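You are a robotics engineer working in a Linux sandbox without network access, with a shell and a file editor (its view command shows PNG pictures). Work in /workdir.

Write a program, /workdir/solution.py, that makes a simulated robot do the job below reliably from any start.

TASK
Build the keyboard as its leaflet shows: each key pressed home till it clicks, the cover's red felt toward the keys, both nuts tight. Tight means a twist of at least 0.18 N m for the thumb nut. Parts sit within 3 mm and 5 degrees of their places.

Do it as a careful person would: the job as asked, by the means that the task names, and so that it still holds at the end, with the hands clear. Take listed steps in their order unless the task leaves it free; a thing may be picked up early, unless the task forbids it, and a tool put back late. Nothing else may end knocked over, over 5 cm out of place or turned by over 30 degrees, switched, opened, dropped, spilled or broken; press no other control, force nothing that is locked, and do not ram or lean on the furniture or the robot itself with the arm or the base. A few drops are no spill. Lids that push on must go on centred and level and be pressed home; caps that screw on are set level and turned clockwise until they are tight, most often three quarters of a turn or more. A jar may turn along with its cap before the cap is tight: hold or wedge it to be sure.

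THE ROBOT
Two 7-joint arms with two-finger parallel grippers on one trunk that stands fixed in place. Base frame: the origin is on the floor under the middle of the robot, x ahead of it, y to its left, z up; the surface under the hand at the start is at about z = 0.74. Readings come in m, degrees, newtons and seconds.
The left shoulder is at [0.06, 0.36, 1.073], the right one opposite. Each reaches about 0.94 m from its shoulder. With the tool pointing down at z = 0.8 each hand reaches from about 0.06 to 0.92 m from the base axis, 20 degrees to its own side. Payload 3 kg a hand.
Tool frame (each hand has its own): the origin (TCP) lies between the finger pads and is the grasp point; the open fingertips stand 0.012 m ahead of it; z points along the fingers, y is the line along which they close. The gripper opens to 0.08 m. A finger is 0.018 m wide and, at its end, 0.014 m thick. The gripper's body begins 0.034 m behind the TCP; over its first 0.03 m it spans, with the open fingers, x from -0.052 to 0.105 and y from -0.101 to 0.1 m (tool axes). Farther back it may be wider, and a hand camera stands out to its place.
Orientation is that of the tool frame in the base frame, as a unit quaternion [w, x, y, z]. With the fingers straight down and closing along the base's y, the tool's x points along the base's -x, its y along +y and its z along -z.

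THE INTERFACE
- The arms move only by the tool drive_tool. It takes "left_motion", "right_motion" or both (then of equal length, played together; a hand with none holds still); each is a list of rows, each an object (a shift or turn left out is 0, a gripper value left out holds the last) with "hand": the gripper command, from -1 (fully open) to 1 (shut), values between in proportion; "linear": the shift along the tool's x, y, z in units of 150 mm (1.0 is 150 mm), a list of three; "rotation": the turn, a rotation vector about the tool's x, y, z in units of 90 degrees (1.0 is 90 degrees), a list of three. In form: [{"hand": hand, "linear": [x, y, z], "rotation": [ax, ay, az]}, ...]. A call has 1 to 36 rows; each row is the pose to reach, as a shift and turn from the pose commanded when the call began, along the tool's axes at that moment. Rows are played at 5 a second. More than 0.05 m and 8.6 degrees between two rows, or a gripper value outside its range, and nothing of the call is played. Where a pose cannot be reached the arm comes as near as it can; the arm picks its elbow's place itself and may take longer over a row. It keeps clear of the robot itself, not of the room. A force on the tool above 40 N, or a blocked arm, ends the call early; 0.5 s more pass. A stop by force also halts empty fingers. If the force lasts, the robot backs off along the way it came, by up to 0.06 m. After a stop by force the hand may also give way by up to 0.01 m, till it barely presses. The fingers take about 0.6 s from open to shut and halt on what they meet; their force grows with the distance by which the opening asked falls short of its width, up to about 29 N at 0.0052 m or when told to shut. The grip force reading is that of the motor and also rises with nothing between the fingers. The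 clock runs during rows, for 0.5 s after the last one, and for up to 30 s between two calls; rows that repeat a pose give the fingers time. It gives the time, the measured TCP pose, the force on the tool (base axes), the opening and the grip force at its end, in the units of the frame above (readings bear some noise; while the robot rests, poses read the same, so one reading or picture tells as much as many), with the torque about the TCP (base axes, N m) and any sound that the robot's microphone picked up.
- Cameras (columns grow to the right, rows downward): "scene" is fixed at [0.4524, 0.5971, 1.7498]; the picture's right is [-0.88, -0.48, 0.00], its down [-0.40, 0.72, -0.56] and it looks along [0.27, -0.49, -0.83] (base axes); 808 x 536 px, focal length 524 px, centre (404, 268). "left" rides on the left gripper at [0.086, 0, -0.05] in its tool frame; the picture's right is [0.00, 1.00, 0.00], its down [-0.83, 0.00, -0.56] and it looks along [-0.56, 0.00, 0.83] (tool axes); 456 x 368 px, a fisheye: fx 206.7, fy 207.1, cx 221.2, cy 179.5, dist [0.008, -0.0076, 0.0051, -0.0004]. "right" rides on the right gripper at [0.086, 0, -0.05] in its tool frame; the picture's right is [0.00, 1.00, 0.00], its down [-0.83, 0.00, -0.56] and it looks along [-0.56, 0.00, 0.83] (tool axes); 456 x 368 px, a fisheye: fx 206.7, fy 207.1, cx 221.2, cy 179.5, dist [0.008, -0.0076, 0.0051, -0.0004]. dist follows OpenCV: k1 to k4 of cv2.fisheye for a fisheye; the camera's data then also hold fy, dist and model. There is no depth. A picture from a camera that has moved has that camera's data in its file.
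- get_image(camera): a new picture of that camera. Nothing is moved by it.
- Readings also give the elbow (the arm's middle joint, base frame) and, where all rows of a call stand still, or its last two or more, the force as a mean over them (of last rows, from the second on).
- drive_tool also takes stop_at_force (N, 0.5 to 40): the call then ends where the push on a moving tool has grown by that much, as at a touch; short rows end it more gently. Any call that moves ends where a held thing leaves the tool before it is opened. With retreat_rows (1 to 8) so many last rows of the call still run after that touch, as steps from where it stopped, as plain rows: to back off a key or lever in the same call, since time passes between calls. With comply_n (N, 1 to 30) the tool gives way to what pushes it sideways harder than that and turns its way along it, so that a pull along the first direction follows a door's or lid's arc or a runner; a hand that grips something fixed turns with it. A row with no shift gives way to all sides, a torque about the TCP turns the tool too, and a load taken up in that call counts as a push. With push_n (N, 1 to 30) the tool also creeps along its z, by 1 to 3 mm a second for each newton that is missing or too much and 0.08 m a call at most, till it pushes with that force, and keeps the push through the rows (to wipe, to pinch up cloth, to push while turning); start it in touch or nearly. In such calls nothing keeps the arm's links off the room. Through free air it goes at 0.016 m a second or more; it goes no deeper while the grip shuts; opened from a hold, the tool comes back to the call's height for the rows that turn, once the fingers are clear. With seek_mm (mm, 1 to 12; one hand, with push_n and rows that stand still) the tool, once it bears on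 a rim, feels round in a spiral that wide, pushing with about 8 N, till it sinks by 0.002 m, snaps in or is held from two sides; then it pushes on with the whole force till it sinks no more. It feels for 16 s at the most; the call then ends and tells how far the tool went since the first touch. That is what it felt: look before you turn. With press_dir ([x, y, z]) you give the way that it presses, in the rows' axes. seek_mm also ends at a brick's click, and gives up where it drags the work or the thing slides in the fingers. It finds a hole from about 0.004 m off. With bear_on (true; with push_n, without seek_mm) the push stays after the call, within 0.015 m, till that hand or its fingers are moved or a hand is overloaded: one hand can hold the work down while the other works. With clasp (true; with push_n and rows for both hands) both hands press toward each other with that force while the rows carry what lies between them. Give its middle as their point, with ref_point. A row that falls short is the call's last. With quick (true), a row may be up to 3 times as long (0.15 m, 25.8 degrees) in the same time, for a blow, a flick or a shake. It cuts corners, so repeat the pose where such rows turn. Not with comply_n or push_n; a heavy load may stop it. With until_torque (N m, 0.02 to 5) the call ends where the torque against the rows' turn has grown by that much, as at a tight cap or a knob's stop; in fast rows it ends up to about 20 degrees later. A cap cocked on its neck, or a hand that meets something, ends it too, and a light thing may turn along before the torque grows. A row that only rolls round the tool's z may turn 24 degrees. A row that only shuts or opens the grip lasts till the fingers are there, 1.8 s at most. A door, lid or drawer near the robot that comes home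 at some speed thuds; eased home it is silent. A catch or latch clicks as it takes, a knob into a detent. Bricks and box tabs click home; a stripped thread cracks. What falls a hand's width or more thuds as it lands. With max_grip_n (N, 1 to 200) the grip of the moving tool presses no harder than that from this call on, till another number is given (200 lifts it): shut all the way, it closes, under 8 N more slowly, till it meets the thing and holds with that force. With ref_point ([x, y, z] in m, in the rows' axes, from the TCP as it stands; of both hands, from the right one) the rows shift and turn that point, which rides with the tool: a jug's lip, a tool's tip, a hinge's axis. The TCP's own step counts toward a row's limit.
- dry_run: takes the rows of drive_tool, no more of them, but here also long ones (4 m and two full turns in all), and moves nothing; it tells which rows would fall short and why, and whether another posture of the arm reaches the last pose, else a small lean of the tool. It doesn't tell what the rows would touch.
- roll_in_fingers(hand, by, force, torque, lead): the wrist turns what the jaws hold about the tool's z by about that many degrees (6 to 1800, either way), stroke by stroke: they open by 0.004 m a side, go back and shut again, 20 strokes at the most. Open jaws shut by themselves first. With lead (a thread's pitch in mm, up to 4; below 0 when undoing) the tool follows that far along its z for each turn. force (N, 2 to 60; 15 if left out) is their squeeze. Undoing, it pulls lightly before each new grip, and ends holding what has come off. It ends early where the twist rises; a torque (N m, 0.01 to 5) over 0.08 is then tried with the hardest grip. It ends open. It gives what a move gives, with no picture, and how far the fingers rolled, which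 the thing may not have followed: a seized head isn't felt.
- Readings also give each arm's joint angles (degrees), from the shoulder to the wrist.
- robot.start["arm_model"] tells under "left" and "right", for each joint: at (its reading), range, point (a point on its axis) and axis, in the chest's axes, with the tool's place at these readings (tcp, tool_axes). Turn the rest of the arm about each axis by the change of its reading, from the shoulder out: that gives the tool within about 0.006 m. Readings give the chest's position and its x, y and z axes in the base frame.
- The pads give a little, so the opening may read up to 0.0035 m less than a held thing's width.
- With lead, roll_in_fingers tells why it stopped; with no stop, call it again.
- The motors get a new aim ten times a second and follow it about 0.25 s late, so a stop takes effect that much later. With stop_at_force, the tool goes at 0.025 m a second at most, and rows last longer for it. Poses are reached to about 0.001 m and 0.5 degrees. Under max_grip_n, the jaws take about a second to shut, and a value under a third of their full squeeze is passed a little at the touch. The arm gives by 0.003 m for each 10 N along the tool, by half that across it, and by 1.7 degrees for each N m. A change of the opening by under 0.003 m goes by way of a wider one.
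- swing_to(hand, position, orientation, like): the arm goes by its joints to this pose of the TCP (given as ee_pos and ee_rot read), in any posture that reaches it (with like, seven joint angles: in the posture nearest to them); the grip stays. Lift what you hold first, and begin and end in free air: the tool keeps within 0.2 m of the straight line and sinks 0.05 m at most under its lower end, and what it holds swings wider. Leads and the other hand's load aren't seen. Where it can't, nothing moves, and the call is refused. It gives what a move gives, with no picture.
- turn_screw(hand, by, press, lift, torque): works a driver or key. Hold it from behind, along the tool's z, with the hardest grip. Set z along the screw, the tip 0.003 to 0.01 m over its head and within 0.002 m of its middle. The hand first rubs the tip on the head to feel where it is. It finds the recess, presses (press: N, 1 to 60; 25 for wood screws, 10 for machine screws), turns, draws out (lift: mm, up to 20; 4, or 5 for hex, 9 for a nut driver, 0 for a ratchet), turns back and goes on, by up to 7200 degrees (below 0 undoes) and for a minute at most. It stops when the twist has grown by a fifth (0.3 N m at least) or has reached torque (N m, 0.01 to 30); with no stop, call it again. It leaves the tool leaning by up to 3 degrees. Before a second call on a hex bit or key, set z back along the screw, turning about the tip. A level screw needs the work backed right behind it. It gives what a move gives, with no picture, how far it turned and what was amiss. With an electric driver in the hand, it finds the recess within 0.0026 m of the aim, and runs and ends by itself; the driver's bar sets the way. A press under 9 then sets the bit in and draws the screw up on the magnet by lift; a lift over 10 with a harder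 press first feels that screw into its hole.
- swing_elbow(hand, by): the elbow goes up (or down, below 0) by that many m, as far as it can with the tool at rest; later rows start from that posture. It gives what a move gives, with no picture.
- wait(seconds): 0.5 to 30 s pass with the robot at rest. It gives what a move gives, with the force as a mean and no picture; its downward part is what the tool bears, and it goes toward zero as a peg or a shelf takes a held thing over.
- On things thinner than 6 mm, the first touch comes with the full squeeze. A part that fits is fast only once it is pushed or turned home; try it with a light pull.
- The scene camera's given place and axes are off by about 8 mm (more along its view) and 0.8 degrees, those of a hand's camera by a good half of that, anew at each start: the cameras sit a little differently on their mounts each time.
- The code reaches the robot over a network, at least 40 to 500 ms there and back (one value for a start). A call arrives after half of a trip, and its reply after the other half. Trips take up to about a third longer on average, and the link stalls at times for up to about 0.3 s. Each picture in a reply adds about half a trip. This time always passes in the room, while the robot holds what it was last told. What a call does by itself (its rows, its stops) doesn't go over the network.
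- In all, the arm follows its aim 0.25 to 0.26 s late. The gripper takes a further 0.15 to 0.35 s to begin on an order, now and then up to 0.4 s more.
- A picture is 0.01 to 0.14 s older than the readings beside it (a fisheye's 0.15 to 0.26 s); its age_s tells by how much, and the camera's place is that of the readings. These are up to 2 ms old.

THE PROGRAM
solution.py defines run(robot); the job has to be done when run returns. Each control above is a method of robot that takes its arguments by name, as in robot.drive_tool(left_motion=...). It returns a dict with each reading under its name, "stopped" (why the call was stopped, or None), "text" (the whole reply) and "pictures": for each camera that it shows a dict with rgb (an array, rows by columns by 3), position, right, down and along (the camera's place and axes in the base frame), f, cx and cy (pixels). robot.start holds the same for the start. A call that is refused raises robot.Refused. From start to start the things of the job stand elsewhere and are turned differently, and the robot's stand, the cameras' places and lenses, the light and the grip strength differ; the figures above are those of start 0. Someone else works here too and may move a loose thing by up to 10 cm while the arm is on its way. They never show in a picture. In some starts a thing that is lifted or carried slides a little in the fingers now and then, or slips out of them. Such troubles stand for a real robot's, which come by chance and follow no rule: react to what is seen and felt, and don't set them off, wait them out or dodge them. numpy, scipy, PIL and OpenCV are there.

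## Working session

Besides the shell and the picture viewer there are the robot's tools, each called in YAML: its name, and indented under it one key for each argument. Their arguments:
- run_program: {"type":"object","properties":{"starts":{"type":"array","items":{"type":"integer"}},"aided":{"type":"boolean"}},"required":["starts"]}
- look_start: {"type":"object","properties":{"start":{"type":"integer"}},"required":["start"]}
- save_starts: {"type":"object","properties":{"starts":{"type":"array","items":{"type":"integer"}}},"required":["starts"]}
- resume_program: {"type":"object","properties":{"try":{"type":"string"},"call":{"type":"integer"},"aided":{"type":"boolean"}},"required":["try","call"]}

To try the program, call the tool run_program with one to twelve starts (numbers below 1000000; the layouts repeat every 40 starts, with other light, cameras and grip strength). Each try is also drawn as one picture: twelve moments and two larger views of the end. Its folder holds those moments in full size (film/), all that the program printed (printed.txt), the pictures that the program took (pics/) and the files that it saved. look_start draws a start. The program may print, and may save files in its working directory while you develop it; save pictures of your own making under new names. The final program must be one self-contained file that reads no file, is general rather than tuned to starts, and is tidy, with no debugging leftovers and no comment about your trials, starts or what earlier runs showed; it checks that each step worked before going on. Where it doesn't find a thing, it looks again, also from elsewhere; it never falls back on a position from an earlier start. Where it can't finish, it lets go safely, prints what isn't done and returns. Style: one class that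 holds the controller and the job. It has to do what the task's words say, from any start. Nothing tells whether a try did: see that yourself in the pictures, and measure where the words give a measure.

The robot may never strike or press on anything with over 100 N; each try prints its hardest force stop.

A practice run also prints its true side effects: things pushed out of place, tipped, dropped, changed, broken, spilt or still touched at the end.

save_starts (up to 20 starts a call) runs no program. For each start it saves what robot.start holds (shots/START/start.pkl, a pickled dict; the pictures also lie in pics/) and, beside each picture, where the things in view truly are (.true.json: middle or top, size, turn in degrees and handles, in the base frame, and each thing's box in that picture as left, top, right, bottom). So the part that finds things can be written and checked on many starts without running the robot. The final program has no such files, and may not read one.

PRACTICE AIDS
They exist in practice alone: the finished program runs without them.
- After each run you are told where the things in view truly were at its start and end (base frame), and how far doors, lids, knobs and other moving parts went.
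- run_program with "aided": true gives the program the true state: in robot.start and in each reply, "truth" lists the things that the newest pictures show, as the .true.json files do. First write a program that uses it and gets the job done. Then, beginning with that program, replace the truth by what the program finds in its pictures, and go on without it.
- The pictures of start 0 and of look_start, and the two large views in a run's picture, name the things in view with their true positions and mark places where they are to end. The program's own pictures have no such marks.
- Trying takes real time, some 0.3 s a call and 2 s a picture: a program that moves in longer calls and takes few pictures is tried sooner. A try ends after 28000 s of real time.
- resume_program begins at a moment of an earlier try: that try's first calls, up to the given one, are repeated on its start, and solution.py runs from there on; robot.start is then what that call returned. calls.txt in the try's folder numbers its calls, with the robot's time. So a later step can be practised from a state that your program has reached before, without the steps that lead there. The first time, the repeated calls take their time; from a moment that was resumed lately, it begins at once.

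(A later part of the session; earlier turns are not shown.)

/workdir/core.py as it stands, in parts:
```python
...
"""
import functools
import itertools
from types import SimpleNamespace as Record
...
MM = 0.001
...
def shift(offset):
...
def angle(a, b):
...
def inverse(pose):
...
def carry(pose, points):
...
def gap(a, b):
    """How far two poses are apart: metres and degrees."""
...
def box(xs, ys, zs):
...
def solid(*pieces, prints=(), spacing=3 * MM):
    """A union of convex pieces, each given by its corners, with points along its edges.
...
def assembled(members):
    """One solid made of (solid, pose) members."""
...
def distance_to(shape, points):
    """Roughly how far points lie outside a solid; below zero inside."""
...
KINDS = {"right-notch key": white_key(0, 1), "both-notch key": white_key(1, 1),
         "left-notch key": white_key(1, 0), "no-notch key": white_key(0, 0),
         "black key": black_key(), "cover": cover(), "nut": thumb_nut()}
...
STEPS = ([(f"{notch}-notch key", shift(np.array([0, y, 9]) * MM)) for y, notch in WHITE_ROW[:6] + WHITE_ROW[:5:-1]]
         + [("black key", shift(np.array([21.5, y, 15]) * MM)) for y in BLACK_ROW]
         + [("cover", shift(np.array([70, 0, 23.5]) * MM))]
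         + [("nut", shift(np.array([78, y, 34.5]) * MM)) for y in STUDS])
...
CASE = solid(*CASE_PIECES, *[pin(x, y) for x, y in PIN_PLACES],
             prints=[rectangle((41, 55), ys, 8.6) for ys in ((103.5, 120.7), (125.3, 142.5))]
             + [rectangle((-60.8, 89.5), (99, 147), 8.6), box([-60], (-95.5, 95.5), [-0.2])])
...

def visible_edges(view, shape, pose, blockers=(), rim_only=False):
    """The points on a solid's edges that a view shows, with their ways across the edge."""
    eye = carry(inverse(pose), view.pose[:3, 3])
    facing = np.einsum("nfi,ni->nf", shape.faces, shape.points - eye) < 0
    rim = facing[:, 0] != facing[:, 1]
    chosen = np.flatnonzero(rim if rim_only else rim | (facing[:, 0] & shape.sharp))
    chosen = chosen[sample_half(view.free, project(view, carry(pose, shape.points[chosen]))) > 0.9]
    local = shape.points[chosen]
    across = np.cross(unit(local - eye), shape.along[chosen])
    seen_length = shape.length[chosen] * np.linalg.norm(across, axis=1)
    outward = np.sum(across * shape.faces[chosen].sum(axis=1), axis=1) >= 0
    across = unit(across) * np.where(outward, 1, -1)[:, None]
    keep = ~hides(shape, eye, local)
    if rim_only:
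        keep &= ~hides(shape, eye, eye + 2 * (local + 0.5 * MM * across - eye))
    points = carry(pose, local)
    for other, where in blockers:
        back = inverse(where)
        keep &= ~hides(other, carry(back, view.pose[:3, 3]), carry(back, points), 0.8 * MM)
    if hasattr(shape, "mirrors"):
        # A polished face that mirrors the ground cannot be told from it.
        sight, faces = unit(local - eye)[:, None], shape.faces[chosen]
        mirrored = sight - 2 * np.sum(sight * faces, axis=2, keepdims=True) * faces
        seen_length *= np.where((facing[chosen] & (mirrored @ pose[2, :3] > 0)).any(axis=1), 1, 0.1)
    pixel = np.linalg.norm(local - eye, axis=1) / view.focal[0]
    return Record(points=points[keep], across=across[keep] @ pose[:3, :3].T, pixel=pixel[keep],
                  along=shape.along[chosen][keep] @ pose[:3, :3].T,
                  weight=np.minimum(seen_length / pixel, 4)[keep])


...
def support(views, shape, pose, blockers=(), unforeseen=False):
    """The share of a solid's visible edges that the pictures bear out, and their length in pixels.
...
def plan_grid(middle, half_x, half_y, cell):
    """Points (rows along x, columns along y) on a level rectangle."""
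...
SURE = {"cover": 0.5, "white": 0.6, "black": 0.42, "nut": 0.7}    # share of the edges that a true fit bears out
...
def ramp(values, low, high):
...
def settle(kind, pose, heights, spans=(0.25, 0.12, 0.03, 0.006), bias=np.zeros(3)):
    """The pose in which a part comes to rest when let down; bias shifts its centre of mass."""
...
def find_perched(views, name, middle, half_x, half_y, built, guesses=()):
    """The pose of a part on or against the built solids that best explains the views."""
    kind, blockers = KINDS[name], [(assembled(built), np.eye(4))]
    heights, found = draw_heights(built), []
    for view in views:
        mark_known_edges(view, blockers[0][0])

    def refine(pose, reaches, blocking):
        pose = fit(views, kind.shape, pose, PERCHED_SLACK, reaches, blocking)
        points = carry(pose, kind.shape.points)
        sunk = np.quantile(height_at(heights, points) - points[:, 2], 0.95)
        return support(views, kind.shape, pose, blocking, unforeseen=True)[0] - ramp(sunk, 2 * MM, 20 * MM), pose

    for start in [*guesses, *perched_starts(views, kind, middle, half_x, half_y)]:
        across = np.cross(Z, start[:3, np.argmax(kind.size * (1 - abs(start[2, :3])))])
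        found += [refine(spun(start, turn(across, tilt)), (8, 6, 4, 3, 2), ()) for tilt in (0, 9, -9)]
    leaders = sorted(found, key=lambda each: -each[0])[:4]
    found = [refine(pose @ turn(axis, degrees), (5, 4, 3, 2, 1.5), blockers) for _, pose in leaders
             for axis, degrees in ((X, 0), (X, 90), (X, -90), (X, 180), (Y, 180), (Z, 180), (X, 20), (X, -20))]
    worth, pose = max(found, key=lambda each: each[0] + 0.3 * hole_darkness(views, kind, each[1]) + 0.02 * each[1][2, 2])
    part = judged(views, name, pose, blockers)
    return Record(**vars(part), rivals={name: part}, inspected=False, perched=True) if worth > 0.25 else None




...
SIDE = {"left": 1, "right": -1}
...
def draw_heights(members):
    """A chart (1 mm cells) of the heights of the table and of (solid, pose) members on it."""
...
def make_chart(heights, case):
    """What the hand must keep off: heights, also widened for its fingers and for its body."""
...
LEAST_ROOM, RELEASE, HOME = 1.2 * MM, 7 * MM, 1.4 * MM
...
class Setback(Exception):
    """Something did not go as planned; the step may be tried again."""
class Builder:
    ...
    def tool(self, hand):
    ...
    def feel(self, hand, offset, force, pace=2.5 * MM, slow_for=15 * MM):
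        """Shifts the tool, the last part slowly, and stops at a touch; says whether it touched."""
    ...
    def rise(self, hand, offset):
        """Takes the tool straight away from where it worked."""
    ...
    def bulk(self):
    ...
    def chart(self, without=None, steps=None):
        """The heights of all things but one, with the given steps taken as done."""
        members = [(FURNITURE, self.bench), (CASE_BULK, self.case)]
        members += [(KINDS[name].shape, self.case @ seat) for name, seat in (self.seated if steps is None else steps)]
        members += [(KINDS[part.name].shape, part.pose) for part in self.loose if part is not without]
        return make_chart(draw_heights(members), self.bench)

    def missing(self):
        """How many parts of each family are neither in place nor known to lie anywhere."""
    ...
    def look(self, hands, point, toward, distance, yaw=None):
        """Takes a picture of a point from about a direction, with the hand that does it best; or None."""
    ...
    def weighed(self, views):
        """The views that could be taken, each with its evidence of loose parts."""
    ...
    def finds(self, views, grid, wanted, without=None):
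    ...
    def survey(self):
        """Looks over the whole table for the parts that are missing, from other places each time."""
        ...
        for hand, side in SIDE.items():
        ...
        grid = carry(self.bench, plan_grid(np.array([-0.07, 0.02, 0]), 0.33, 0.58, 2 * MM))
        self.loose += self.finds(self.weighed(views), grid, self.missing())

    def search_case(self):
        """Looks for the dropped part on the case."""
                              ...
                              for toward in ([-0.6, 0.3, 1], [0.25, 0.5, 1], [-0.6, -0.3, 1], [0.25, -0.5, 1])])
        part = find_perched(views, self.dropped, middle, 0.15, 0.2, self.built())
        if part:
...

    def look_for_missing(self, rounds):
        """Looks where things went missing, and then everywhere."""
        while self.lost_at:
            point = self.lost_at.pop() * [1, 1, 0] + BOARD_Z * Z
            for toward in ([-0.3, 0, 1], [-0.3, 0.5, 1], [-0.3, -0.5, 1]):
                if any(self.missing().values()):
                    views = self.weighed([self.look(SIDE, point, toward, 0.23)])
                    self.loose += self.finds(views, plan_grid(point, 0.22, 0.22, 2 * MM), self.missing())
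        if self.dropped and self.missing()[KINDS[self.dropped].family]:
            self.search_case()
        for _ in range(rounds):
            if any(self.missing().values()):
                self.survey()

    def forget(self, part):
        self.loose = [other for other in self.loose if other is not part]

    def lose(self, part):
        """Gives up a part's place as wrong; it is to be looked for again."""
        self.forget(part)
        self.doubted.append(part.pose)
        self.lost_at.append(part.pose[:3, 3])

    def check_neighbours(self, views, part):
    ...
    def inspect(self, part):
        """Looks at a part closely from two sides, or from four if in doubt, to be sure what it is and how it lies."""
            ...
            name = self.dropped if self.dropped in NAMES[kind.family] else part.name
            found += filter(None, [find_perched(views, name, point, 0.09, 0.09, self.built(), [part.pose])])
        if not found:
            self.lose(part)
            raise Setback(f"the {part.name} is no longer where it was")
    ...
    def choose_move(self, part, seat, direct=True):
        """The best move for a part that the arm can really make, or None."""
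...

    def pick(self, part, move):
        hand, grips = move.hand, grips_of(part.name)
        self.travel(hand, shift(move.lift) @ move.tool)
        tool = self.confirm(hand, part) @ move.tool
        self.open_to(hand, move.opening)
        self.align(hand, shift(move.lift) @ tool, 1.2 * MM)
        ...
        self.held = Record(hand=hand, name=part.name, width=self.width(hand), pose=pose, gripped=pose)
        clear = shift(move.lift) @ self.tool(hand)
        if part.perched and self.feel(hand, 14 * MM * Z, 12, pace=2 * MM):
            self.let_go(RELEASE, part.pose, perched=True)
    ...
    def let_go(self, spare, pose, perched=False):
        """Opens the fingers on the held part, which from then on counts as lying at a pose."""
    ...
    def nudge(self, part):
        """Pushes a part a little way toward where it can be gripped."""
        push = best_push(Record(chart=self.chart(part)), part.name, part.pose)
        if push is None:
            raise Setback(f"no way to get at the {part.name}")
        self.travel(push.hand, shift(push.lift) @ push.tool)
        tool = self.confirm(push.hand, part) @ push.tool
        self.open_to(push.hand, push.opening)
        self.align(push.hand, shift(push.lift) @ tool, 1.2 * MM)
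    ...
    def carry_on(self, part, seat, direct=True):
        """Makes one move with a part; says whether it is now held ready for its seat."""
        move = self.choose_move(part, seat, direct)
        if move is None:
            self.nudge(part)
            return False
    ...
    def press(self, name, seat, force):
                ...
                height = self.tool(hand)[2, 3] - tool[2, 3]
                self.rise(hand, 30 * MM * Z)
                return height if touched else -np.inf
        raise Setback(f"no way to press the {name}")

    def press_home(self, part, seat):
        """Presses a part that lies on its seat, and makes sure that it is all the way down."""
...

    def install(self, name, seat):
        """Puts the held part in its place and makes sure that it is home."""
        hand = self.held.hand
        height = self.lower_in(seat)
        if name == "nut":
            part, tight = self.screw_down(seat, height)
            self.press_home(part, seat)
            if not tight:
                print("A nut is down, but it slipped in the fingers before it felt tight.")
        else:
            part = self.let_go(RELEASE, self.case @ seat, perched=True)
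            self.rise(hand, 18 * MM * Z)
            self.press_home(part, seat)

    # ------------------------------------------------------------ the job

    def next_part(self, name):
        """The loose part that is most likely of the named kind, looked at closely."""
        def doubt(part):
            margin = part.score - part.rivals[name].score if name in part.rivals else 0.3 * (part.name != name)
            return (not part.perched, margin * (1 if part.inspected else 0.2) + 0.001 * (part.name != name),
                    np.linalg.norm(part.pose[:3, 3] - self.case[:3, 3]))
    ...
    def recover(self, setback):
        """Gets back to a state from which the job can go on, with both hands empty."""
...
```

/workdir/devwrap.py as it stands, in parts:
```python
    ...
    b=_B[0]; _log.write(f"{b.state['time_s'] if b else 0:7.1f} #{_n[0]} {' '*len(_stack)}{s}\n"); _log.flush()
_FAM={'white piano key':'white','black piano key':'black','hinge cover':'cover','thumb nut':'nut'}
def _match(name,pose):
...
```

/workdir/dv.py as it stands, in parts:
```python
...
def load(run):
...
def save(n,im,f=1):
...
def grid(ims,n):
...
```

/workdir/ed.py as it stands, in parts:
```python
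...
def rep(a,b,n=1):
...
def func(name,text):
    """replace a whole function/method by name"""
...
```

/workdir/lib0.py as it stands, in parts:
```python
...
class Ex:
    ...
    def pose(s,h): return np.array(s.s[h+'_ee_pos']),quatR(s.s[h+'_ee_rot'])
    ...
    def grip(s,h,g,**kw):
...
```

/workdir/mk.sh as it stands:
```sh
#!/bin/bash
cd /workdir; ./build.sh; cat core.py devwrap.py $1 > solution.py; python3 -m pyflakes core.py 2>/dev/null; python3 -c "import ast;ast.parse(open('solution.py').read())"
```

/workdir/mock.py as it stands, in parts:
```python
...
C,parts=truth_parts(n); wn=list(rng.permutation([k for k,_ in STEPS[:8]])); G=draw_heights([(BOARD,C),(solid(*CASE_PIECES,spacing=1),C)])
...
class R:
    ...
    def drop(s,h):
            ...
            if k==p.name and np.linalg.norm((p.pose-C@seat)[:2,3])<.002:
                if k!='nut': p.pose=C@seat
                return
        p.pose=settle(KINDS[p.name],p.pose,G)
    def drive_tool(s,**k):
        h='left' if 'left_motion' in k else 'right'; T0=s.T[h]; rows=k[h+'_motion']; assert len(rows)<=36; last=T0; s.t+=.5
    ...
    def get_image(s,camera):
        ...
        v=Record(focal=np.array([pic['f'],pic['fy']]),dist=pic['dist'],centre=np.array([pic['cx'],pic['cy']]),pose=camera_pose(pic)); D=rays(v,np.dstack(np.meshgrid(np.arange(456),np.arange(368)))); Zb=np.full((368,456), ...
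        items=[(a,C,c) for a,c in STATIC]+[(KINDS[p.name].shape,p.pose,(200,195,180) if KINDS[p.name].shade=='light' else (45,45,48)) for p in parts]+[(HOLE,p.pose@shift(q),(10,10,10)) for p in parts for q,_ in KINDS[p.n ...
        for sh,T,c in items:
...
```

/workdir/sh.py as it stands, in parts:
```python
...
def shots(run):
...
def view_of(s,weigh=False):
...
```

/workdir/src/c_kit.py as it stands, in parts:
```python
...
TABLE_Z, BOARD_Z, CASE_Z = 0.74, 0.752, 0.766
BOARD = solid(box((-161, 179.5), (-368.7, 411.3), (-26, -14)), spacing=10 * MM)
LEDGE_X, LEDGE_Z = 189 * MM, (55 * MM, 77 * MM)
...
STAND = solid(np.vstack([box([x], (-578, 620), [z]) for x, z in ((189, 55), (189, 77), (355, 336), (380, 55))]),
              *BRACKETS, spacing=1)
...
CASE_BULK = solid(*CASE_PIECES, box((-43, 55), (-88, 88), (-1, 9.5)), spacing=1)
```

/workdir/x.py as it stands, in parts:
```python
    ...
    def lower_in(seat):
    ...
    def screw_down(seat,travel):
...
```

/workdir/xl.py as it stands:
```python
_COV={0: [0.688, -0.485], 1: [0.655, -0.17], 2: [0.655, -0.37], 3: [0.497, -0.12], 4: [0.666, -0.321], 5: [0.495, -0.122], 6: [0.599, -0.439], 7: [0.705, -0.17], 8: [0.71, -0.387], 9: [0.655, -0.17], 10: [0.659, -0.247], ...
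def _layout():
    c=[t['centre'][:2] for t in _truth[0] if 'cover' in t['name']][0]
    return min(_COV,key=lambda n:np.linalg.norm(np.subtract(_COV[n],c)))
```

```bash
cd /workdir && export OMP_NUM_THREADS=1 OPENBLAS_NUM_THREADS=1 && grep -vE "^ *[0-9.]+ #[0-9]+ +(\.|picture|found)" mock/8/log.txt | sed -E 's/ +/ /g' | grep -B7 -m1 "SETBACK in nudge" | cut -c1-210; cat > t33.py <<'E'
from sh import *
f=open('mock/8/shots.pkl','rb'); S=[]
while True:
    s=pickle.load(f)
    if s['n']>200: break
    if 'search_case' in s['stack']: S.append(s)
V=[view_of(s) for s in S]; s=S[0]
built=[(CASE,s['case'])]+[(KINDS[n].shape,s['case']@t) for n,t in STEPS[:s['seated']]]
import core
mid=carry(s['case'],np.array([10,20,15])*MM)
save('a',grid([v.raw for v in V],2))
E
python3 t33.py;  grep -vE "^ *[0-9.]+ #[0-9]+ +(\.|picture|found)" mock/5/log.txt | sed -E 's/ +/ /g' | tail -n +330 | grep -E "do_step|SETB|screw|range" | cut -c1-150 | tail; tail -5 mock/5/log.txt | cut -c1-150
```

```text
 297.9 #337 lower_in = 0.0062 cpu 2
 300.1 #339 press both-notch key [ 0. 58.8 9. 0. 0. 0. ] 7
 306.1 #343 press = -0.0003 
 306.1 #343 do_step left-notch key [ 0. 35.2 9. 0. 0. 0. ]
 306.1 #343 inspect <left-notch key [800.1 227. 761. -0. -0. -3. ] sc 1.03 b 0.76 in 0.92 ar 0.00 riv bo0.84 ri0.99 no0.84 | d [ 0.1 -0. 0. ] yaw 0 tilt 0/0>
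 314.7 #353 inspect = None <left-notch key [800.3 230. 761. -0. -0. -3. ] sc 1.06 b 0.78 in 0.94 ar 0.00 riv bo1.02 ri1.02 no0.70 | d [0.3 3. 0. ] yaw -0 tilt 0/0> cpu 3
 314.7 #353 nudge <left-notch key [800.5 227.1 760.1 -88.8 4.7 -2.3] sc 0.74 b 0.49 in 0.91 ar 0.06 riv bo0.62 ri0.74 no0.55 | d [ 0.5 0.1 -0.9] yaw -1 tilt 89/0>
 314.7 #353 SETBACK in nudge: no way to get at the left-notch key
 1522.5 #1760   picture
 1524.2 #1762   . l 6 ['quick'] [743.6 149.3 863.3] yaw -0 lean 24 F [0, 0, 0] M 0 w 80.0 j5 0  
 1524.2 #1764   picture
 1527.5 #1766   . l 14 ['quick'] [744.   69.  856.9] yaw -120 lean 0 F [0, 0, 0] M 0 w 80.0 j5 0  
 1527.5 #1768   picture
```

View /workdir/v/a.png

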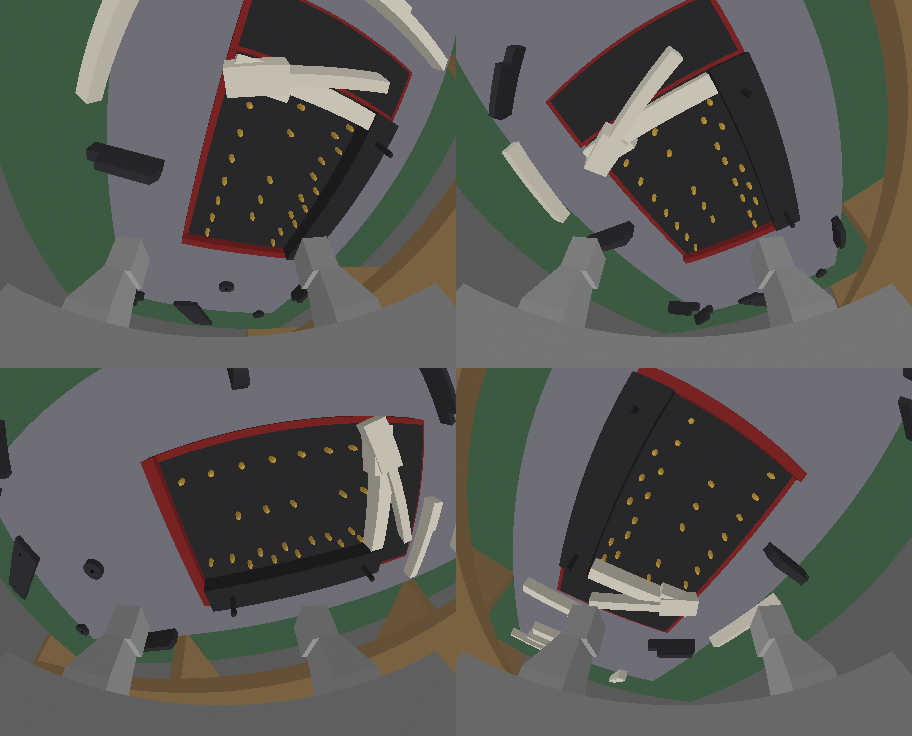

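```bash
cd /workdir && pkill -f mock.py; export OMP_NUM_THREADS=1 OPENBLAS_NUM_THREADS=1 && python3 - <<'E'
from ed import *
rep('''        part = find_perched(views, self.dropped, middle, 0.15, 0.2, self.built())''','''        part = find_perched(views, self.dropped, middle, 0.15, 0.2, self.built() + self.others())''')
rep('''0.09, 0.09, self.built(), [part.pose])])''','''0.09, 0.09, self.built() + self.others(part), [part.pose])])''')
rep('''        if not found:
            self.lose(part)''','''        found = [each for each in found if all(gap(each.pose, pose)[0] > 9 * MM for _, pose in self.others(part))]
        if not found:
            self.lose(part)''')
func('blockers','''
    def others(self, without=None):
        return [(KINDS[part.name].shape, part.pose) for part in self.loose if part is not without]

    def blockers(self, point, without=None):
        near = [(shape, pose) for shape, pose in self.others(without) if np.linalg.norm(pose[:3, 3] - point) < 0.15]
        return self.bulk() + [(STAND, self.bench)] + near
''')
rep('''        members += [(KINDS[part.name].shape, part.pose) for part in self.loose if part is not without]
        return make_chart(draw_heights(members), self.bench)''','''        return make_chart(draw_heights(members + self.others(without)), self.bench)''')
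rep('''    kind, blockers = KINDS[name], [(assembled(built), np.eye(4))]
''','''    built = [(shape, pose) for shape, pose in built if np.linalg.norm(pose[:3, 3] - middle) < half_y + 0.17]
    kind, blockers = KINDS[name], [(assembled(built), np.eye(4))]
''')
s=open('mock.py').read()
s=s.replace("KINDS[p.name].shade=='light'","KINDS[p.name].shade!='dark'").replace("        p.pose=settle(KINDS[p.name],p.pose,G)\n","        p.pose=settle(KINDS[p.name],p.pose,np.maximum(G,draw_heights([(CASE_BULK,C)]+[(KINDS[q.name].shape,q.pose) for q in parts if q is not p])))\n")
open('mock.py','w').write(s)
E
./mk.sh x.py; (timeout 1700 python3 mock.py 1 0.0 > o1.txt 2>&1 &);  (timeout 1500 python3 mock.py 8 0.0 > o2.txt 2>&1 &); sleep 500; cat o1.txt o2.txt | uniq -c;  grep -vE "^ *[0-9.]+ #[0-9]+ +(\.|picture|found)" mock/8/log.txt | sed -E 's/ +/ /g' | grep -E "INJECT|perched =|SETB|do_step" | cut -c1-170 | head -30; tail -2 mock/1/log.txt | cut -c1-200
```

```text
 93.9 #112 do_step right-notch key [ 0. 82.2 9. 0. 0. 0. ]
 129.5 #145 do_step both-notch key [ 0. 58.8 9. 0. 0. 0. ]
 149.0 #165 INJECT
 172.5 #197 find_perched = <both-notch key [702.4 125.1 793. -0.3 -0. 22.4] PERCHED sc 1.03 b 0.76 in 0.99 ar 0.09 riv | d [ -97.6 -101.9 32. ] yaw 25 tilt 0/0> cpu 21
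 189.5 #215 find_perched = <both-notch key [702.4 125. 793. -0.7 -0.1 22.5] PERCHED sc 1.07 b 0.77 in 0.99 ar 0.00 riv | d [ -97.6 -102. 32. ] yaw 26 tilt 1/0> cpu 17
 211.9 #236 do_step left-notch key [ 0. 35.2 9. 0. 0. 0. ]
 247.5 #269 do_step right-notch key [ 0. 11.8 9. 0. 0. 0. ]
 283.5 #302 do_step both-notch key [ 0. -11.8 9. 0. 0. 0. ]
 301.2 #322 INJECT
 369.8 #382 find_perched = <both-notch key [693.7 10.6 784.5 0.6 0.1 -4.6] PERCHED sc 0.93 b 0.64 in 0.97 ar 0.00 riv | d [ 149.7 -110.4 25.5] yaw -77 tilt 1/24> cpu 18
 400.6 #405 do_step both-notch key [ 0. -35.2 9. 0. 0. 0. ]
 408.4 #415 SETBACK in inspect: the left-notch key is no longer where it was
 508.7 #533 SETBACK in pick: the fingers did not get the both-notch key squarely
 563.9 #604 SETBACK in pick: the fingers did not get the both-notch key squarely
 619.9 #675 SETBACK in pick: the fingers did not get the both-notch key squarely
 676.6 #747 SETBACK in pick: the fingers did not get the both-notch key squarely
 731.6 #818 SETBACK in pick: the fingers did not get the both-notch key squarely
 784.9 #888 SETBACK in pick: the fingers did not get the both-notch key squarely
 841.6 #960 SETBACK in pick: the fingers did not get the both-notch key squarely
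 894.9 #1030 SETBACK in pick: the fingers did not get the both-notch key squarely
 951.6 #1102 SETBACK in pick: the fingers did not get the both-notch key squarely
 1008.5 #1174 SETBACK in pick: the fingers did not get the both-notch key squarely
 1066.2 #1246 SETBACK in pick: the fingers did not get the both-notch key squarely
 1122.9 #1318 SETBACK in pick: the fingers did not get the both-notch key squarely
  553.4 #582   . l 14 ['quick'] [744.   68.9 861.4] yaw -120 lean 0 F [0, 0, 0] M 0 w 80.0 j5 0  
  553.4 #584   picture
```

```bash
cd /workdir && pkill -f mock.py; f(){ grep -vE "^ *[0-9.]+ #[0-9]+ +(\.|picture)" mock/$1/log.txt | sed -E 's/ +/ /g' | awk -v a=$2 -v b=$3 '{n=substr($2,2)+0} n>=a&&n<=b' | cut -c1-175; }; f 8 322 382; echo; f 8 405 606; echo; f 1 150 330 | head -24
```

```text
 301.2 #322 INJECT
 303.0 #324 recover the both-notch key left the fingers
 303.0 #324 look_for_missing 
 305.4 #329 found <left-notch key [640.8 -31.8 761.5 -65.5 71.9 -66.5] sc 0.48 b 0.41 in 0.22 ar 0.00 riv no0.45 bo0.43 ri0.48 | d [ 96.8 -152.8 2.5] yaw -163 tilt 90/24>
 305.4 #329 inspect <both-notch key [846. 433. 761. 0. 0. 1.] sc 0.96 b 0.74 in 0.87 ar 0.11 riv no0.78 ri0.78 le0.81 | d [-0. -0. 0.] yaw -0 tilt 0/0>
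 313.9 #338 inspect = None <both-notch key [846. 433. 761. 0. -0. 1.] sc 1.09 b 0.81 in 0.94 ar 0.00 riv no0.65 le0.86 ri0.85 | d [ 0. -0. 0.] yaw 0 tilt 0/0> cpu 4
 313.9 #339 choose_move = <move left [841.2 432.9 778. ] yaw 1 lean 8 op 26 tw 0 n 1 cost 1.6 -> [705. 16.9 792.1] yaw 0 lean 8> 
 313.9 #339 pick <both-notch key [846. 433. 761. 0. -0. 1.] sc 1.09 b 0.81 in 0.94 ar 0.00 riv no0.65 le0.86 ri0.85 | d [ 0. -0. 0.] yaw 0 tilt 0/0> <move left [841.2 432.9 77
 317.6 #342 confirm = [ 0.2 0.1 -0.2 0. -0. -0. ] 
 324.2 #348 fit_held 0.82 [-0.1 -0. -0. -0. 0. 0. ] | d [-10.8 -0. 53.9] yaw 0 tilt 0/0
 324.2 #348 lower_in [ 0. -11.8 9. 0. 0. 0. ]
 330.3 #353 fit_held 0.56 [-0. -0. -0. -0. 0. -0.] | d [ 165.8 -104.1 40. ] yaw -72 tilt 0/24
 330.3 #353 sight_seat = None [ 0. 0. 0. -0. 0. -0.] 
 335.1 #355 lower_in = 0.0061 cpu 3
 337.3 #357 press both-notch key [ 0. -11.8 9. 0. 0. 0. ] 7
 341.9 #361 press = 0.0111 
 341.9 #361 recover the both-notch key is not home
 341.9 #361 look_for_missing 
 341.9 #361 inspect <both-notch key [709.8 16.9 786.1 -0. 0. -0. ] PERCHED sc 0.00 b 0.00 in 0.80 ar 0.00 riv | d [ 165.8 -104.1 27.1] yaw -72 tilt 0/24>
 369.8 #382 find_perched = <both-notch key [693.7 10.6 784.5 0.6 0.1 -4.6] PERCHED sc 0.93 b 0.64 in 0.97 ar 0.00 riv | d [ 149.7 -110.4 25.5] yaw -77 tilt 1/24> cpu 18
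 369.8 #382 inspect = None <both-notch key [693.7 10.6 784.5 0.6 0.1 -4.6] PERCHED sc 0.93 b 0.64 in 0.97 ar 0.00 riv | d [ 149.7 -110.4 25.5] yaw -77 tilt 1/24> cpu 31

 400.6 #405 press = -0.0003 
 400.6 #405 do_step both-notch key [ 0. -35.2 9. 0. 0. 0. ]
 400.6 #405 inspect <left-notch key [640.8 -31.8 761.5 -65.5 71.9 -66.5] sc 0.48 b 0.41 in 0.22 ar 0.00 riv no0.45 bo0.43 ri0.48 | d [ 96.8 -152.8 2.5] yaw -163 tilt 90/24>
 408.4 #415 SETBACK in inspect: the left-notch key is no longer where it was
 408.4 #415 recover the left-notch key is no longer where it was
 408.4 #415 look_for_missing 
 420.4 #428 survey 
 453.6 #478 inspect <left-notch key [635. 463.3 759.5 63.7 75.8 63.8] sc 1.27 b 0.84 in 0.96 ar 0.00 riv bo1.21 no1.08 ri1.13 | d [0. 0.3 9.5] yaw 0 tilt 92/90>
 463.3 #487 inspect = None <left-notch key [635. 463.2 759.6 63.1 75.3 64.2] sc 1.25 b 0.81 in 0.96 ar 0.00 riv bo1.09 no0.93 ri1.09 | d [0. 0.2 9.6] yaw 0 tilt 91/90> cpu 3
 463.3 #487 inspect <no-notch key [543.9 121. 760.1 -14.5 -20.6 71. ] sc 1.12 b 0.83 in 0.98 ar 0.00 riv bo0.69 le0.89 ri0.84 | d [-0.1 0. 1.1] yaw 2 tilt 24/24>
 468.5 #495 inspect = None <no-notch key [544. 121. 759.8 -14.4 -20.2 70.9] sc 1.11 b 0.81 in 1.00 ar 0.00 riv bo0.54 le0.75 ri0.74 | d [ 0. -0. 0.8] yaw 1 tilt 23/24> cpu 6
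 468.5 #496 choose_move = <move left [635.2 462.9 769.6] yaw -88 lean 39 op 34 tw 0 n 3 cost 6.1 -> [618.4 483.6 798.2] yaw -30 lean 59> cpu 2
 468.5 #496 pick <both-notch key [635. 463.2 759.4 62.6 75.2 64.2] sc 1.25 b 0.81 in 0.96 ar 0.00 riv no0.93 le1.25 ri1.09 | d [0. 0.2 9.4] yaw 0 tilt 91/90> <move left [635.2
 471.2 #499 confirm = [-4.2 3.7 1.4 0.2 0.3 -0.1] 
 477.8 #505 fit_held 0.43 [-0.1 0.1 -0. -0. 0. 0.1] | d [ 0. 0.1 64.7] yaw 0 tilt 91/90
 477.8 #505 set_down [609.7 488.6 800. -90.7 -52.4 -90.7] [609.7 488.6 800. -90.7 -52.4 -90.7]
 480.9 #508 fit_held 0.56 [-0.1 0.1 -0. -0. 0. 0. ] | d [-25.3 25.6 80. ] yaw 37 tilt 90/90
 486.9 #512 inspect <both-notch key [609.7 488.6 800. -90.7 -52.4 -90.7] sc 0.00 b 0.00 in 0.80 ar 0.00 riv | d [-25.3 25.6 50. ] yaw 148 tilt 90/90>
 495.6 #523 inspect = None <left-notch key [609.6 488.7 800. -90.7 -52.4 -90.7] sc 1.25 b 0.80 in 0.99 ar 0.00 riv bo0.78 ri1.05 no0.84 | d [-25.4 25.7 50. ] yaw -108 tilt 90/
 495.6 #524 choose_move = <move left [614.7 497.5 798.2] yaw 60 lean 59 op 26 tw 0 n 2 cost 3.8 -> [628.8 367. 771.3] yaw -120 lean 31> 
 495.6 #524 pick <both-notch key [609.5 488.7 800. -91. -52.1 -90.9] sc 1.25 b 0.80 in 0.99 ar 0.00 riv ri1.05 le1.25 no0.84 | d [-25.5 25.7 50. ] yaw -115 tilt 90/90> <move l
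 501.4 #528 confirm = [-0.3 0.5 -0. 0. 0. -0. ] 
 508.7 #533 SETBACK in pick: the fingers did not get the both-notch key squarely
 508.7 #533 recover the fingers did not get the both-notch key squarely
 508.7 #533 look_for_missing 
 508.7 #533 survey 
 541.7 #585 inspect <both-notch key [609.5 488.7 800.1 -91. -52.1 -90.9] sc 1.25 b 0.80 in 0.99 ar 0.00 riv ri1.05 le1.25 no0.84 | d [-25.5 25.7 50.1] yaw -122 tilt 90/90>
 550.8 #594 inspect = None <left-notch key [612.2 487.1 800. -91.1 -52. -91.1] sc 1.24 b 0.79 in 0.99 ar 0.00 riv bo0.82 ri1.04 no0.88 | d [-22.8 24.1 50. ] yaw 146 tilt 90/90
 550.8 #595 choose_move = <move left [617.5 495.9 798.2] yaw 59 lean 59 op 26 tw 0 n 2 cost 3.8 -> [628.8 367. 771.3] yaw -120 lean 31> 
 550.8 #595 pick <both-notch key [612.2 487.1 800. -91.2 -51.9 -91.2] sc 1.24 b 0.79 in 0.99 ar 0.00 riv le1.24 ri1.04 no0.88 | d [-22.8 24.1 50. ] yaw 174 tilt 90/90> <move l
 556.6 #599 confirm = [ 0.6 -0.8 0.1 0. 0. 0.1] 
 563.9 #604 SETBACK in pick: the fingers did not get the both-notch key squarely
 563.9 #604 recover the fingers did not get the both-notch key squarely
 563.9 #604 look_for_missing 
 563.9 #604 survey 

 206.1 #192 TQ {'until_torque': 0.28} True tool -0.0 M [0, 0, 0] nut -126.0 [0.404, -0.032, 0.746]
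 209.1 #197 TQ {'until_torque': 0.28} True tool -0.0 M [0, 0, 0] nut -126.0 [0.404, -0.032, 0.746]
 211.3 #199 screw_down = [<nut [737.8 149.2 800.5 0. 0. -0. ] PERCHED sc 0.00 b 0.00 in 0.80 ar 0.00 riv | d [333.8 181.2 54.5] yaw 36 tilt 0/0>, True] cpu 4
 215.4 #203 TQ {'until_torque': 0.3} True tool -0.0 M [0, 0, 0] nut -126.0 [0.404, -0.032, 0.746]
 215.4 #204 TQ rest [0, 0, 0]
 219.0 #209 TQ {'until_torque': 0.4} True tool 15.0 M [0, 0, 0] nut -126.0 [0.404, -0.032, 0.746]
 219.0 #210 TQ rest [0, 0, 0]
 222.6 #215 TQ {'until_torque': 0.5} True tool 30.0 M [0, 0, 0] nut -126.0 [0.404, -0.032, 0.746]
 222.6 #216 TQ rest [0, 0, 0]
 226.2 #221 TQ {'until_torque': 0.7} True tool 45.0 M [0, 0, 0] nut -126.0 [0.404, -0.032, 0.746]
 226.2 #222 TQ rest [0, 0, 0]
 231.3 #227 press nut [78. 70.5 34.5 0. 0. 0. ] 7
 238.9 #231 press = -0.0047 
 238.9 #231 recover the nut is not home
 238.9 #231 look_for_missing 
 238.9 #231 inspect <nut [737.8 149.2 800.5 0. 0. -0. ] PERCHED sc 0.00 b 0.00 in 0.80 ar 0.00 riv | d [333.8 181.2 54.5] yaw 36 tilt 0/0>
 247.8 #248 find_perched = <nut [ 737.8 149.1 795.7 0.1 -0.5 -180. ] PERCHED sc 0.79 b 0.84 in 0.00 ar 0.00 riv | d [333.8 181.1 49.7] yaw -144 tilt 0/0> cpu 12
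 247.8 #248 inspect = None <nut [ 737.8 149.1 795.7 0.1 -0.5 -180. ] PERCHED sc 0.79 b 0.84 in 0.00 ar 0.00 riv | d [333.8 181.1 49.7] yaw -144 tilt 0/0> cpu 28
 247.8 #248 press nut [78. 70.5 34.5 0. 0. 0. ] 7
 255.4 #252 press = -0.0047 
 255.4 #252 recover the nut is not home
 255.4 #252 look_for_missing 
 255.4 #252 inspect <nut [737.8 149.2 800.5 0. 0. -0. ] PERCHED sc 0.79 b 0.84 in 0.00 ar 0.00 riv | d [333.8 181.2 54.5] yaw 36 tilt 0/0>
 266.9 #269 find_perched = <nut [ 737.8 149.1 795.7 -0. -0.2 -179.9] PERCHED sc 0.79 b 0.84 in 0.00 ar 0.00 riv | d [333.8 181.1 49.7] yaw -144 tilt 0/0> cpu 10
```

```bash
cd /workdir && export OMP_NUM_THREADS=1 OPENBLAS_NUM_THREADS=1 && python3 - <<'E'
from ed import *
func('look_for_missing','''
    def look_for_missing(self, rounds):
        """Looks where things went missing, then on the case, and then everywhere."""
        places, self.lost_at = self.lost_at, []
        for place, toward in itertools.product(places, ([-0.3, 0, 1], [-0.3, 0.5, 1], [-0.3, -0.5, 1])):
            if any(self.missing().values()):
                point = place * [1, 1, 0] + BOARD_Z * Z
                views = self.weighed([self.look(SIDE, point, toward, 0.23)])
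                self.take_in(self.finds(views, plan_grid(point, 0.22, 0.22, 2 * MM), self.missing()))
        if self.dropped and self.missing()[KINDS[self.dropped].family]:
            self.search_case()
        for _ in range(rounds):
            if any(self.missing().values()):
                self.survey()

    def take_in(self, parts):
        """Adds parts to the known ones; those that the pictures hardly bear out get a closer look at once."""
        self.loose += parts
        for part in parts:
            if part.borne < 0.8 * SURE[KINDS[part.name].family] or part.inside < 0.5:
                with contextlib.suppress(Setback):
                    self.inspect(part)
''')
rep("import functools\n","import contextlib\nimport functools\n")
rep("self.loose += self.finds(self.weighed(views), grid, self.missing())","self.take_in(self.finds(self.weighed(views), grid, self.missing()))")
rep('''    def pick(self, part, move):
        hand, grips''','''    def grip(self, part, move):
        """Comes down on a part and shuts the fingers on it."""
        hand, grips''')
rep('''        clear = shift(move.lift) @ self.tool(hand)
        if part.perched and self.feel(hand, 14 * MM * Z, 12, pace=2 * MM):''','''
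    def pick(self, part, move):
        self.grip(part, move)
        hand, clear = move.hand, shift(move.lift) @ self.tool(move.hand)
        if part.perched and self.feel(hand, 14 * MM * Z, 8, pace=2 * MM):''')
func('install','''
    def install(self, name, seat):
        """Puts the held part in its place and makes sure that it is home."""
        hand, height = self.held.hand, self.lower_in(seat)
        if name == "nut":
            part = self.screw_down(seat, height)
        else:
            part = self.let_go(RELEASE, self.case @ seat, perched=True)
            self.rise(hand, 18 * MM * Z)
        self.press_home(part, seat)

    def finish_in_place(self, part, seat):
        """Brings a part home that already lies over its pins or its stud."""
        if part.name == "nut":
            move = self.choose_move(part, seat)
            if move is None or move.goal is not None:
                raise Setback("no way to grip the nut on its stud")
            self.grip(part, move)
            part = self.screw_down(seat, max(part.pose[2, 3] - (self.case @ seat)[2, 3], 0))
        self.press_home(part, seat)
''')
rep('''                self.rise(hand, 30 * MM * Z)
                return part, stops == 2
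''','''                self.rise(hand, 30 * MM * Z)
                if stops < 2:
                    raise Setback("the nut does not get tight")
                return part
''')
func('do_step','''
    def lies_over(self, part, seat):
        offset = inverse(self.case @ seat) @ part.pose
        if part.name == "nut":
            return np.linalg.norm(offset[:2, 3]) < 3 * MM and angle(offset[:3, 2], Z) < 10
        return np.less(gap(offset, np.eye(4)), (5 * MM, 3)).all()

    def do_step(self, name, seat):
        self.unlatched, self.clicked, tries_in_place = int(name.endswith("key")), False, 0
        for _ in range(20):
            try:
                part = self.next_part(name)
                tries_in_place = (tries_in_place + 1) % 3 if self.lies_over(part, seat) else 0
                if tries_in_place:
                    self.finish_in_place(part, seat)
                elif self.carry_on(part, self.case @ seat):
                    self.install(name, seat)
                else:
                    continue
                self.seated.append((name, seat))
                self.dropped = None
                return
            except Setback as setback:
                self.recover(setback)
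        raise Setback(f"gave up on the {name}")
''')
rep('''        if move is None:
            self.nudge(part)''','''        if move is None:
            self.nudge(part)''')
s=open('mock.py').read()
s=s.replace("if k!='nut': p.pose=C@seat","p.pose=C@seat")
open('mock.py','w').write(s)
E
./mk.sh x.py; (timeout 560 python3 mock.py 1 0.0 > o1.txt 2>&1 &);  (timeout 560 python3 mock.py 9 0.0 > o2.txt 2>&1 &); sleep 400; cat o1.txt o2.txt | uniq -c;  grep -vE "^ *[0-9.]+ #[0-9]+ +(\.|picture|found)" mock/9/log.txt | sed -E 's/ +/ /g' | grep -E "INJECT|perched =|SETB|do_step" | cut -c1-110 | head -30; tail -1 mock/1/log.txt | cut -c1-200
```

```text
 53.8 #80 do_step cover [70. 0. 23.5 0. 0. 0. ]
 93.2 #111 do_step nut [78. 70.5 34.5 0. 0. 0. ]
 249.1 #235 do_step nut [ 78. -70.5 34.5 0. 0. 0. ]
  369.8 #326 END rss 240 cpu 84 seated 3
```

```bash
cd /workdir && head -1 mock/9/log.txt; tail -1 mock/9/log.txt; head -c 500 xl.py; python3 -c "
import pickle
L=pickle.load(open('layouts.pkl','rb'));print();print([(n,L[n][0].round(2).tolist()) for n in (0,1,2,4,8,9,11,13,18,28)])"
```

```text
    0.0 #0 LAYOUT 1
  384.2 #334 END rss 240 cpu 91 seated 3
_COV={0: [0.688, -0.485], 1: [0.655, -0.17], 2: [0.655, -0.37], 3: [0.497, -0.12], 4: [0.666, -0.321], 5: [0.495, -0.122], 6: [0.599, -0.439], 7: [0.705, -0.17], 8: [0.71, -0.387], 9: [0.655, -0.17], 10: [0.659, -0.247], 11: [0.642, -0.222], 12: [0.655, -0.32], 13: [0.659, -0.326], 14: [0.504, -0.401], 15: [0.601, -0.353], 16: [0.705, -0.27], 17: [0.655, -0.17], 18: [0.587, -0.326], 19: [0.569, -0.318], 20: [0.652, -0.386], 21: [0.655, -0.32], 22: [0.655, -0.17], 23: [0.578, -0.427], 24: [0.655,
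[(0, [0.72, -0.05]), (1, [0.67, 0.1]), (2, [0.67, -0.1]), (4, [0.67, 0.0]), (8, [0.72, 0.05]), (9, [0.67, 0.1]), (11, [0.67, 0.1]), (13, [0.67, 0.0]), (18, [0.67, 0.0]), (28, [0.72, -0.05])]
```

```bash
cd /workdir && export OMP_NUM_THREADS=1 OPENBLAS_NUM_THREADS=1 && python3 - <<'E'
import pickle
LAY=pickle.load(open('layouts.pkl','rb'))
open('xl.py','w').write("_LAY="+repr({n:[t['centre'][:2] for t in LAY[n][1] if 'piano key' in t['name']] for n in range(40)})+'''
def _layout():
    c=np.array([t['centre'][:2] for t in _truth[0] if 'piano key' in t['name']])
    return min(_LAY,key=lambda n:np.linalg.norm(np.array(_LAY[n])[:,None]-c,axis=2).min(0).sum())
''')
E
cat xl.py x3.py > x.py; ./mk.sh x.py;  (timeout 570 python3 mock.py 9 0.0 > o2.txt 2>&1 &); (timeout 570 python3 mock.py 13 0.0 > o1.txt 2>&1 &); sleep 570; cat o1.txt o2.txt | uniq -c; for n in 9 13; do grep -vE "^ *[0-9.]+ #[0-9]+ +(\.|picture|found)" mock/$n/log.txt | sed -E 's/ +/ /g' | grep -E "LAYOUT|INJECT|perched =|SETB|do_step|CRASH|push =" | cut -c1-110 | head -24; done
```

```text
     34 Setback: no way to get at the black key
      1 Stopped: gave up on the black key. Not done: black key, cover, nut, nut.
      2 Setback: the right-notch key left the fingers
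      1 Setback: the no-notch key left the fingers
      1 Setback: the black key left the fingers
     18 Setback: no way to get at the black key
      1 Stopped: gave up on the black key. Not done: black key, black key, black key, black key, cover, nut, nut.
 0.0 #0 LAYOUT 9
 59.2 #88 do_step right-notch key [ 0. 82.2 9. 0. 0. 0. ]
 81.5 #108 INJECT
 93.9 #131 find_perched = <right-notch key [640.1 143.6 784.6 -0.2 0. -20.4] PERCHED sc 1.09 b 0.81 in 0.91 ar
 121.4 #153 do_step both-notch key [ 0. 58.8 9. 0. 0. 0. ]
 186.3 #216 do_step left-notch key [ 0. 35.2 9. 0. 0. 0. ]
 223.1 #249 do_step right-notch key [ 0. 11.8 9. 0. 0. 0. ]
 243.1 #270 INJECT
 261.7 #301 find_perched = <right-notch key [655.4 107.7 793. -0.6 0.1 -22.2] PERCHED sc 0.97 b 0.69 in 0.93 a
 273.6 #318 find_perched = <right-notch key [655.5 107.8 793. 0.8 -0.1 -22.3] PERCHED sc 0.96 b 0.66 in 1.00 a
 296.0 #339 do_step both-notch key [ 0. -11.8 9. 0. 0. 0. ]
 331.9 #373 do_step both-notch key [ 0. -35.2 9. 0. 0. 0. ]
 370.5 #406 do_step no-notch key [ 0. -82.2 9. 0. 0. 0. ]
 393.5 #427 INJECT
 421.5 #460 find_perched = <no-notch key [641.9 7.8 784.5 -0. -0.1 -17.5] PERCHED sc 1.17 b 0.87 in 0.98 ar 0.
 434.8 #477 find_perched = <no-notch key [641.9 7.8 784.6 -0. -0.1 162.5] PERCHED sc 1.11 b 0.83 in 0.93 ar 0.
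 459.0 #498 do_step left-notch key [ 0. -58.8 9. 0. 0. 0. ]
 498.4 #531 do_step black key [21.5 70.5 15. 0. 0. 0. ]
 544.1 #565 do_step black key [21.5 47. 15. 0. 0. 0. ]
 592.5 #605 INJECT
 610.5 #636 find_perched = <black key [833.3 -3.7 749.2 91.4 89.7 49.1] PERCHED sc 0.44 b 0.44 in 0.00 ar 0.01
 625.9 #656 find_perched = <black key [842.3 -19.2 747.3 76.8 -69.4 -71.3] PERCHED sc 0.37 b 0.37 in 0.00 ar 0
 625.9 #656 SETBACK in nudge: no way to get at the black key
 625.9 #656 SETBACK in nudge: no way to get at the black key
 0.0 #0 LAYOUT 13
 64.0 #96 SETBACK in nudge: no way to get at the black key
 67.4 #104 SETBACK in nudge: no way to get at the black key
 70.8 #112 SETBACK in nudge: no way to get at the black key
 74.2 #120 SETBACK in nudge: no way to get at the black key
 77.6 #128 SETBACK in nudge: no way to get at the black key
 81.0 #136 SETBACK in nudge: no way to get at the black key
 84.4 #144 SETBACK in nudge: no way to get at the black key
 87.8 #152 SETBACK in nudge: no way to get at the black key
 91.2 #160 SETBACK in nudge: no way to get at the black key
 94.6 #168 SETBACK in nudge: no way to get at the black key
 98.0 #176 SETBACK in nudge: no way to get at the black key
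 101.4 #184 SETBACK in nudge: no way to get at the black key
 104.8 #192 SETBACK in nudge: no way to get at the black key
 108.2 #200 SETBACK in nudge: no way to get at the black key
 108.2 #200 do_step right-notch key [ 0. 82.2 9. 0. 0. 0. ]
 145.1 #230 do_step both-notch key [ 0. 58.8 9. 0. 0. 0. ]
 187.3 #263 do_step left-notch key [ 0. 35.2 9. 0. 0. 0. ]
 228.9 #296 do_step right-notch key [ 0. 11.8 9. 0. 0. 0. ]
 297.2 #359 do_step both-notch key [ 0. -11.8 9. 0. 0. 0. ]
 330.9 #391 do_step both-notch key [ 0. -35.2 9. 0. 0. 0. ]
 366.6 #423 do_step no-notch key [ 0. -82.2 9. 0. 0. 0. ]
 407.9 #459 do_step left-notch key [ 0. -58.8 9. 0. 0. 0. ]
 471.5 #521 do_step black key [21.5 70.5 15. 0. 0. 0. ]
```

```bash
cd /workdir && export OMP_NUM_THREADS=1 OPENBLAS_NUM_THREADS=1 && python3 - <<'E'
from ed import *
rep('''        return support(views, kind.shape, pose, blocking, unforeseen=True)[0] - ramp(sunk, 2 * MM, 20 * MM), pose''',
'''        aside = distance_to(CASE_BULK, carry(inverse(built[0][1]), points) * [1, 1, 0]).min()
        borne = support(views, kind.shape, pose, blocking, unforeseen=True)[0]
        return borne - ramp(sunk, 2 * MM, 20 * MM) - ramp(aside, 15 * MM, 40 * MM), pose''')
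rep('''"""The pose of a part on or against the built solids that best explains the views."""''','''"""The part on or against the case, the first of the known solids, that best explains the views; or None."""''')
rep('''self.built() + self.others())''','''self.solids())''')
rep('''self.built() + self.others(part), [part.pose])])''','''self.solids(part), [part.pose])])''')
rep('''    def blockers(self, point''','''    def solids(self, without=None):
        return self.built() + [(BOARD, self.bench)] + self.others(without)

    def blockers(self, point''')
rep("BOARD = solid(box((-161, 179.5), (-368.7, 411.3), (-26, -14)), spacing=10 * MM)","BOARD = solid(box((-161, 179.5), (-368.7, 411.3), (-26, -14)))")
rep('''        if push is None:
            raise''','''        if push is None:
            if part.borne < 0.8 * SURE[KINDS[part.name].family] or part.perched:
                self.lose(part)
            part.inspected = False
            raise''')
E
./mk.sh x.py; timeout 200 python3 mock.py 9 0 > o2.txt 2>&1; cat o2.txt; grep -c "perched =" mock/9/log.txt; free -m | head -2
```

```text
1
               total        used        free      shared  buff/cache   available
Mem:            3987         349        3513          13         345        3637
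```

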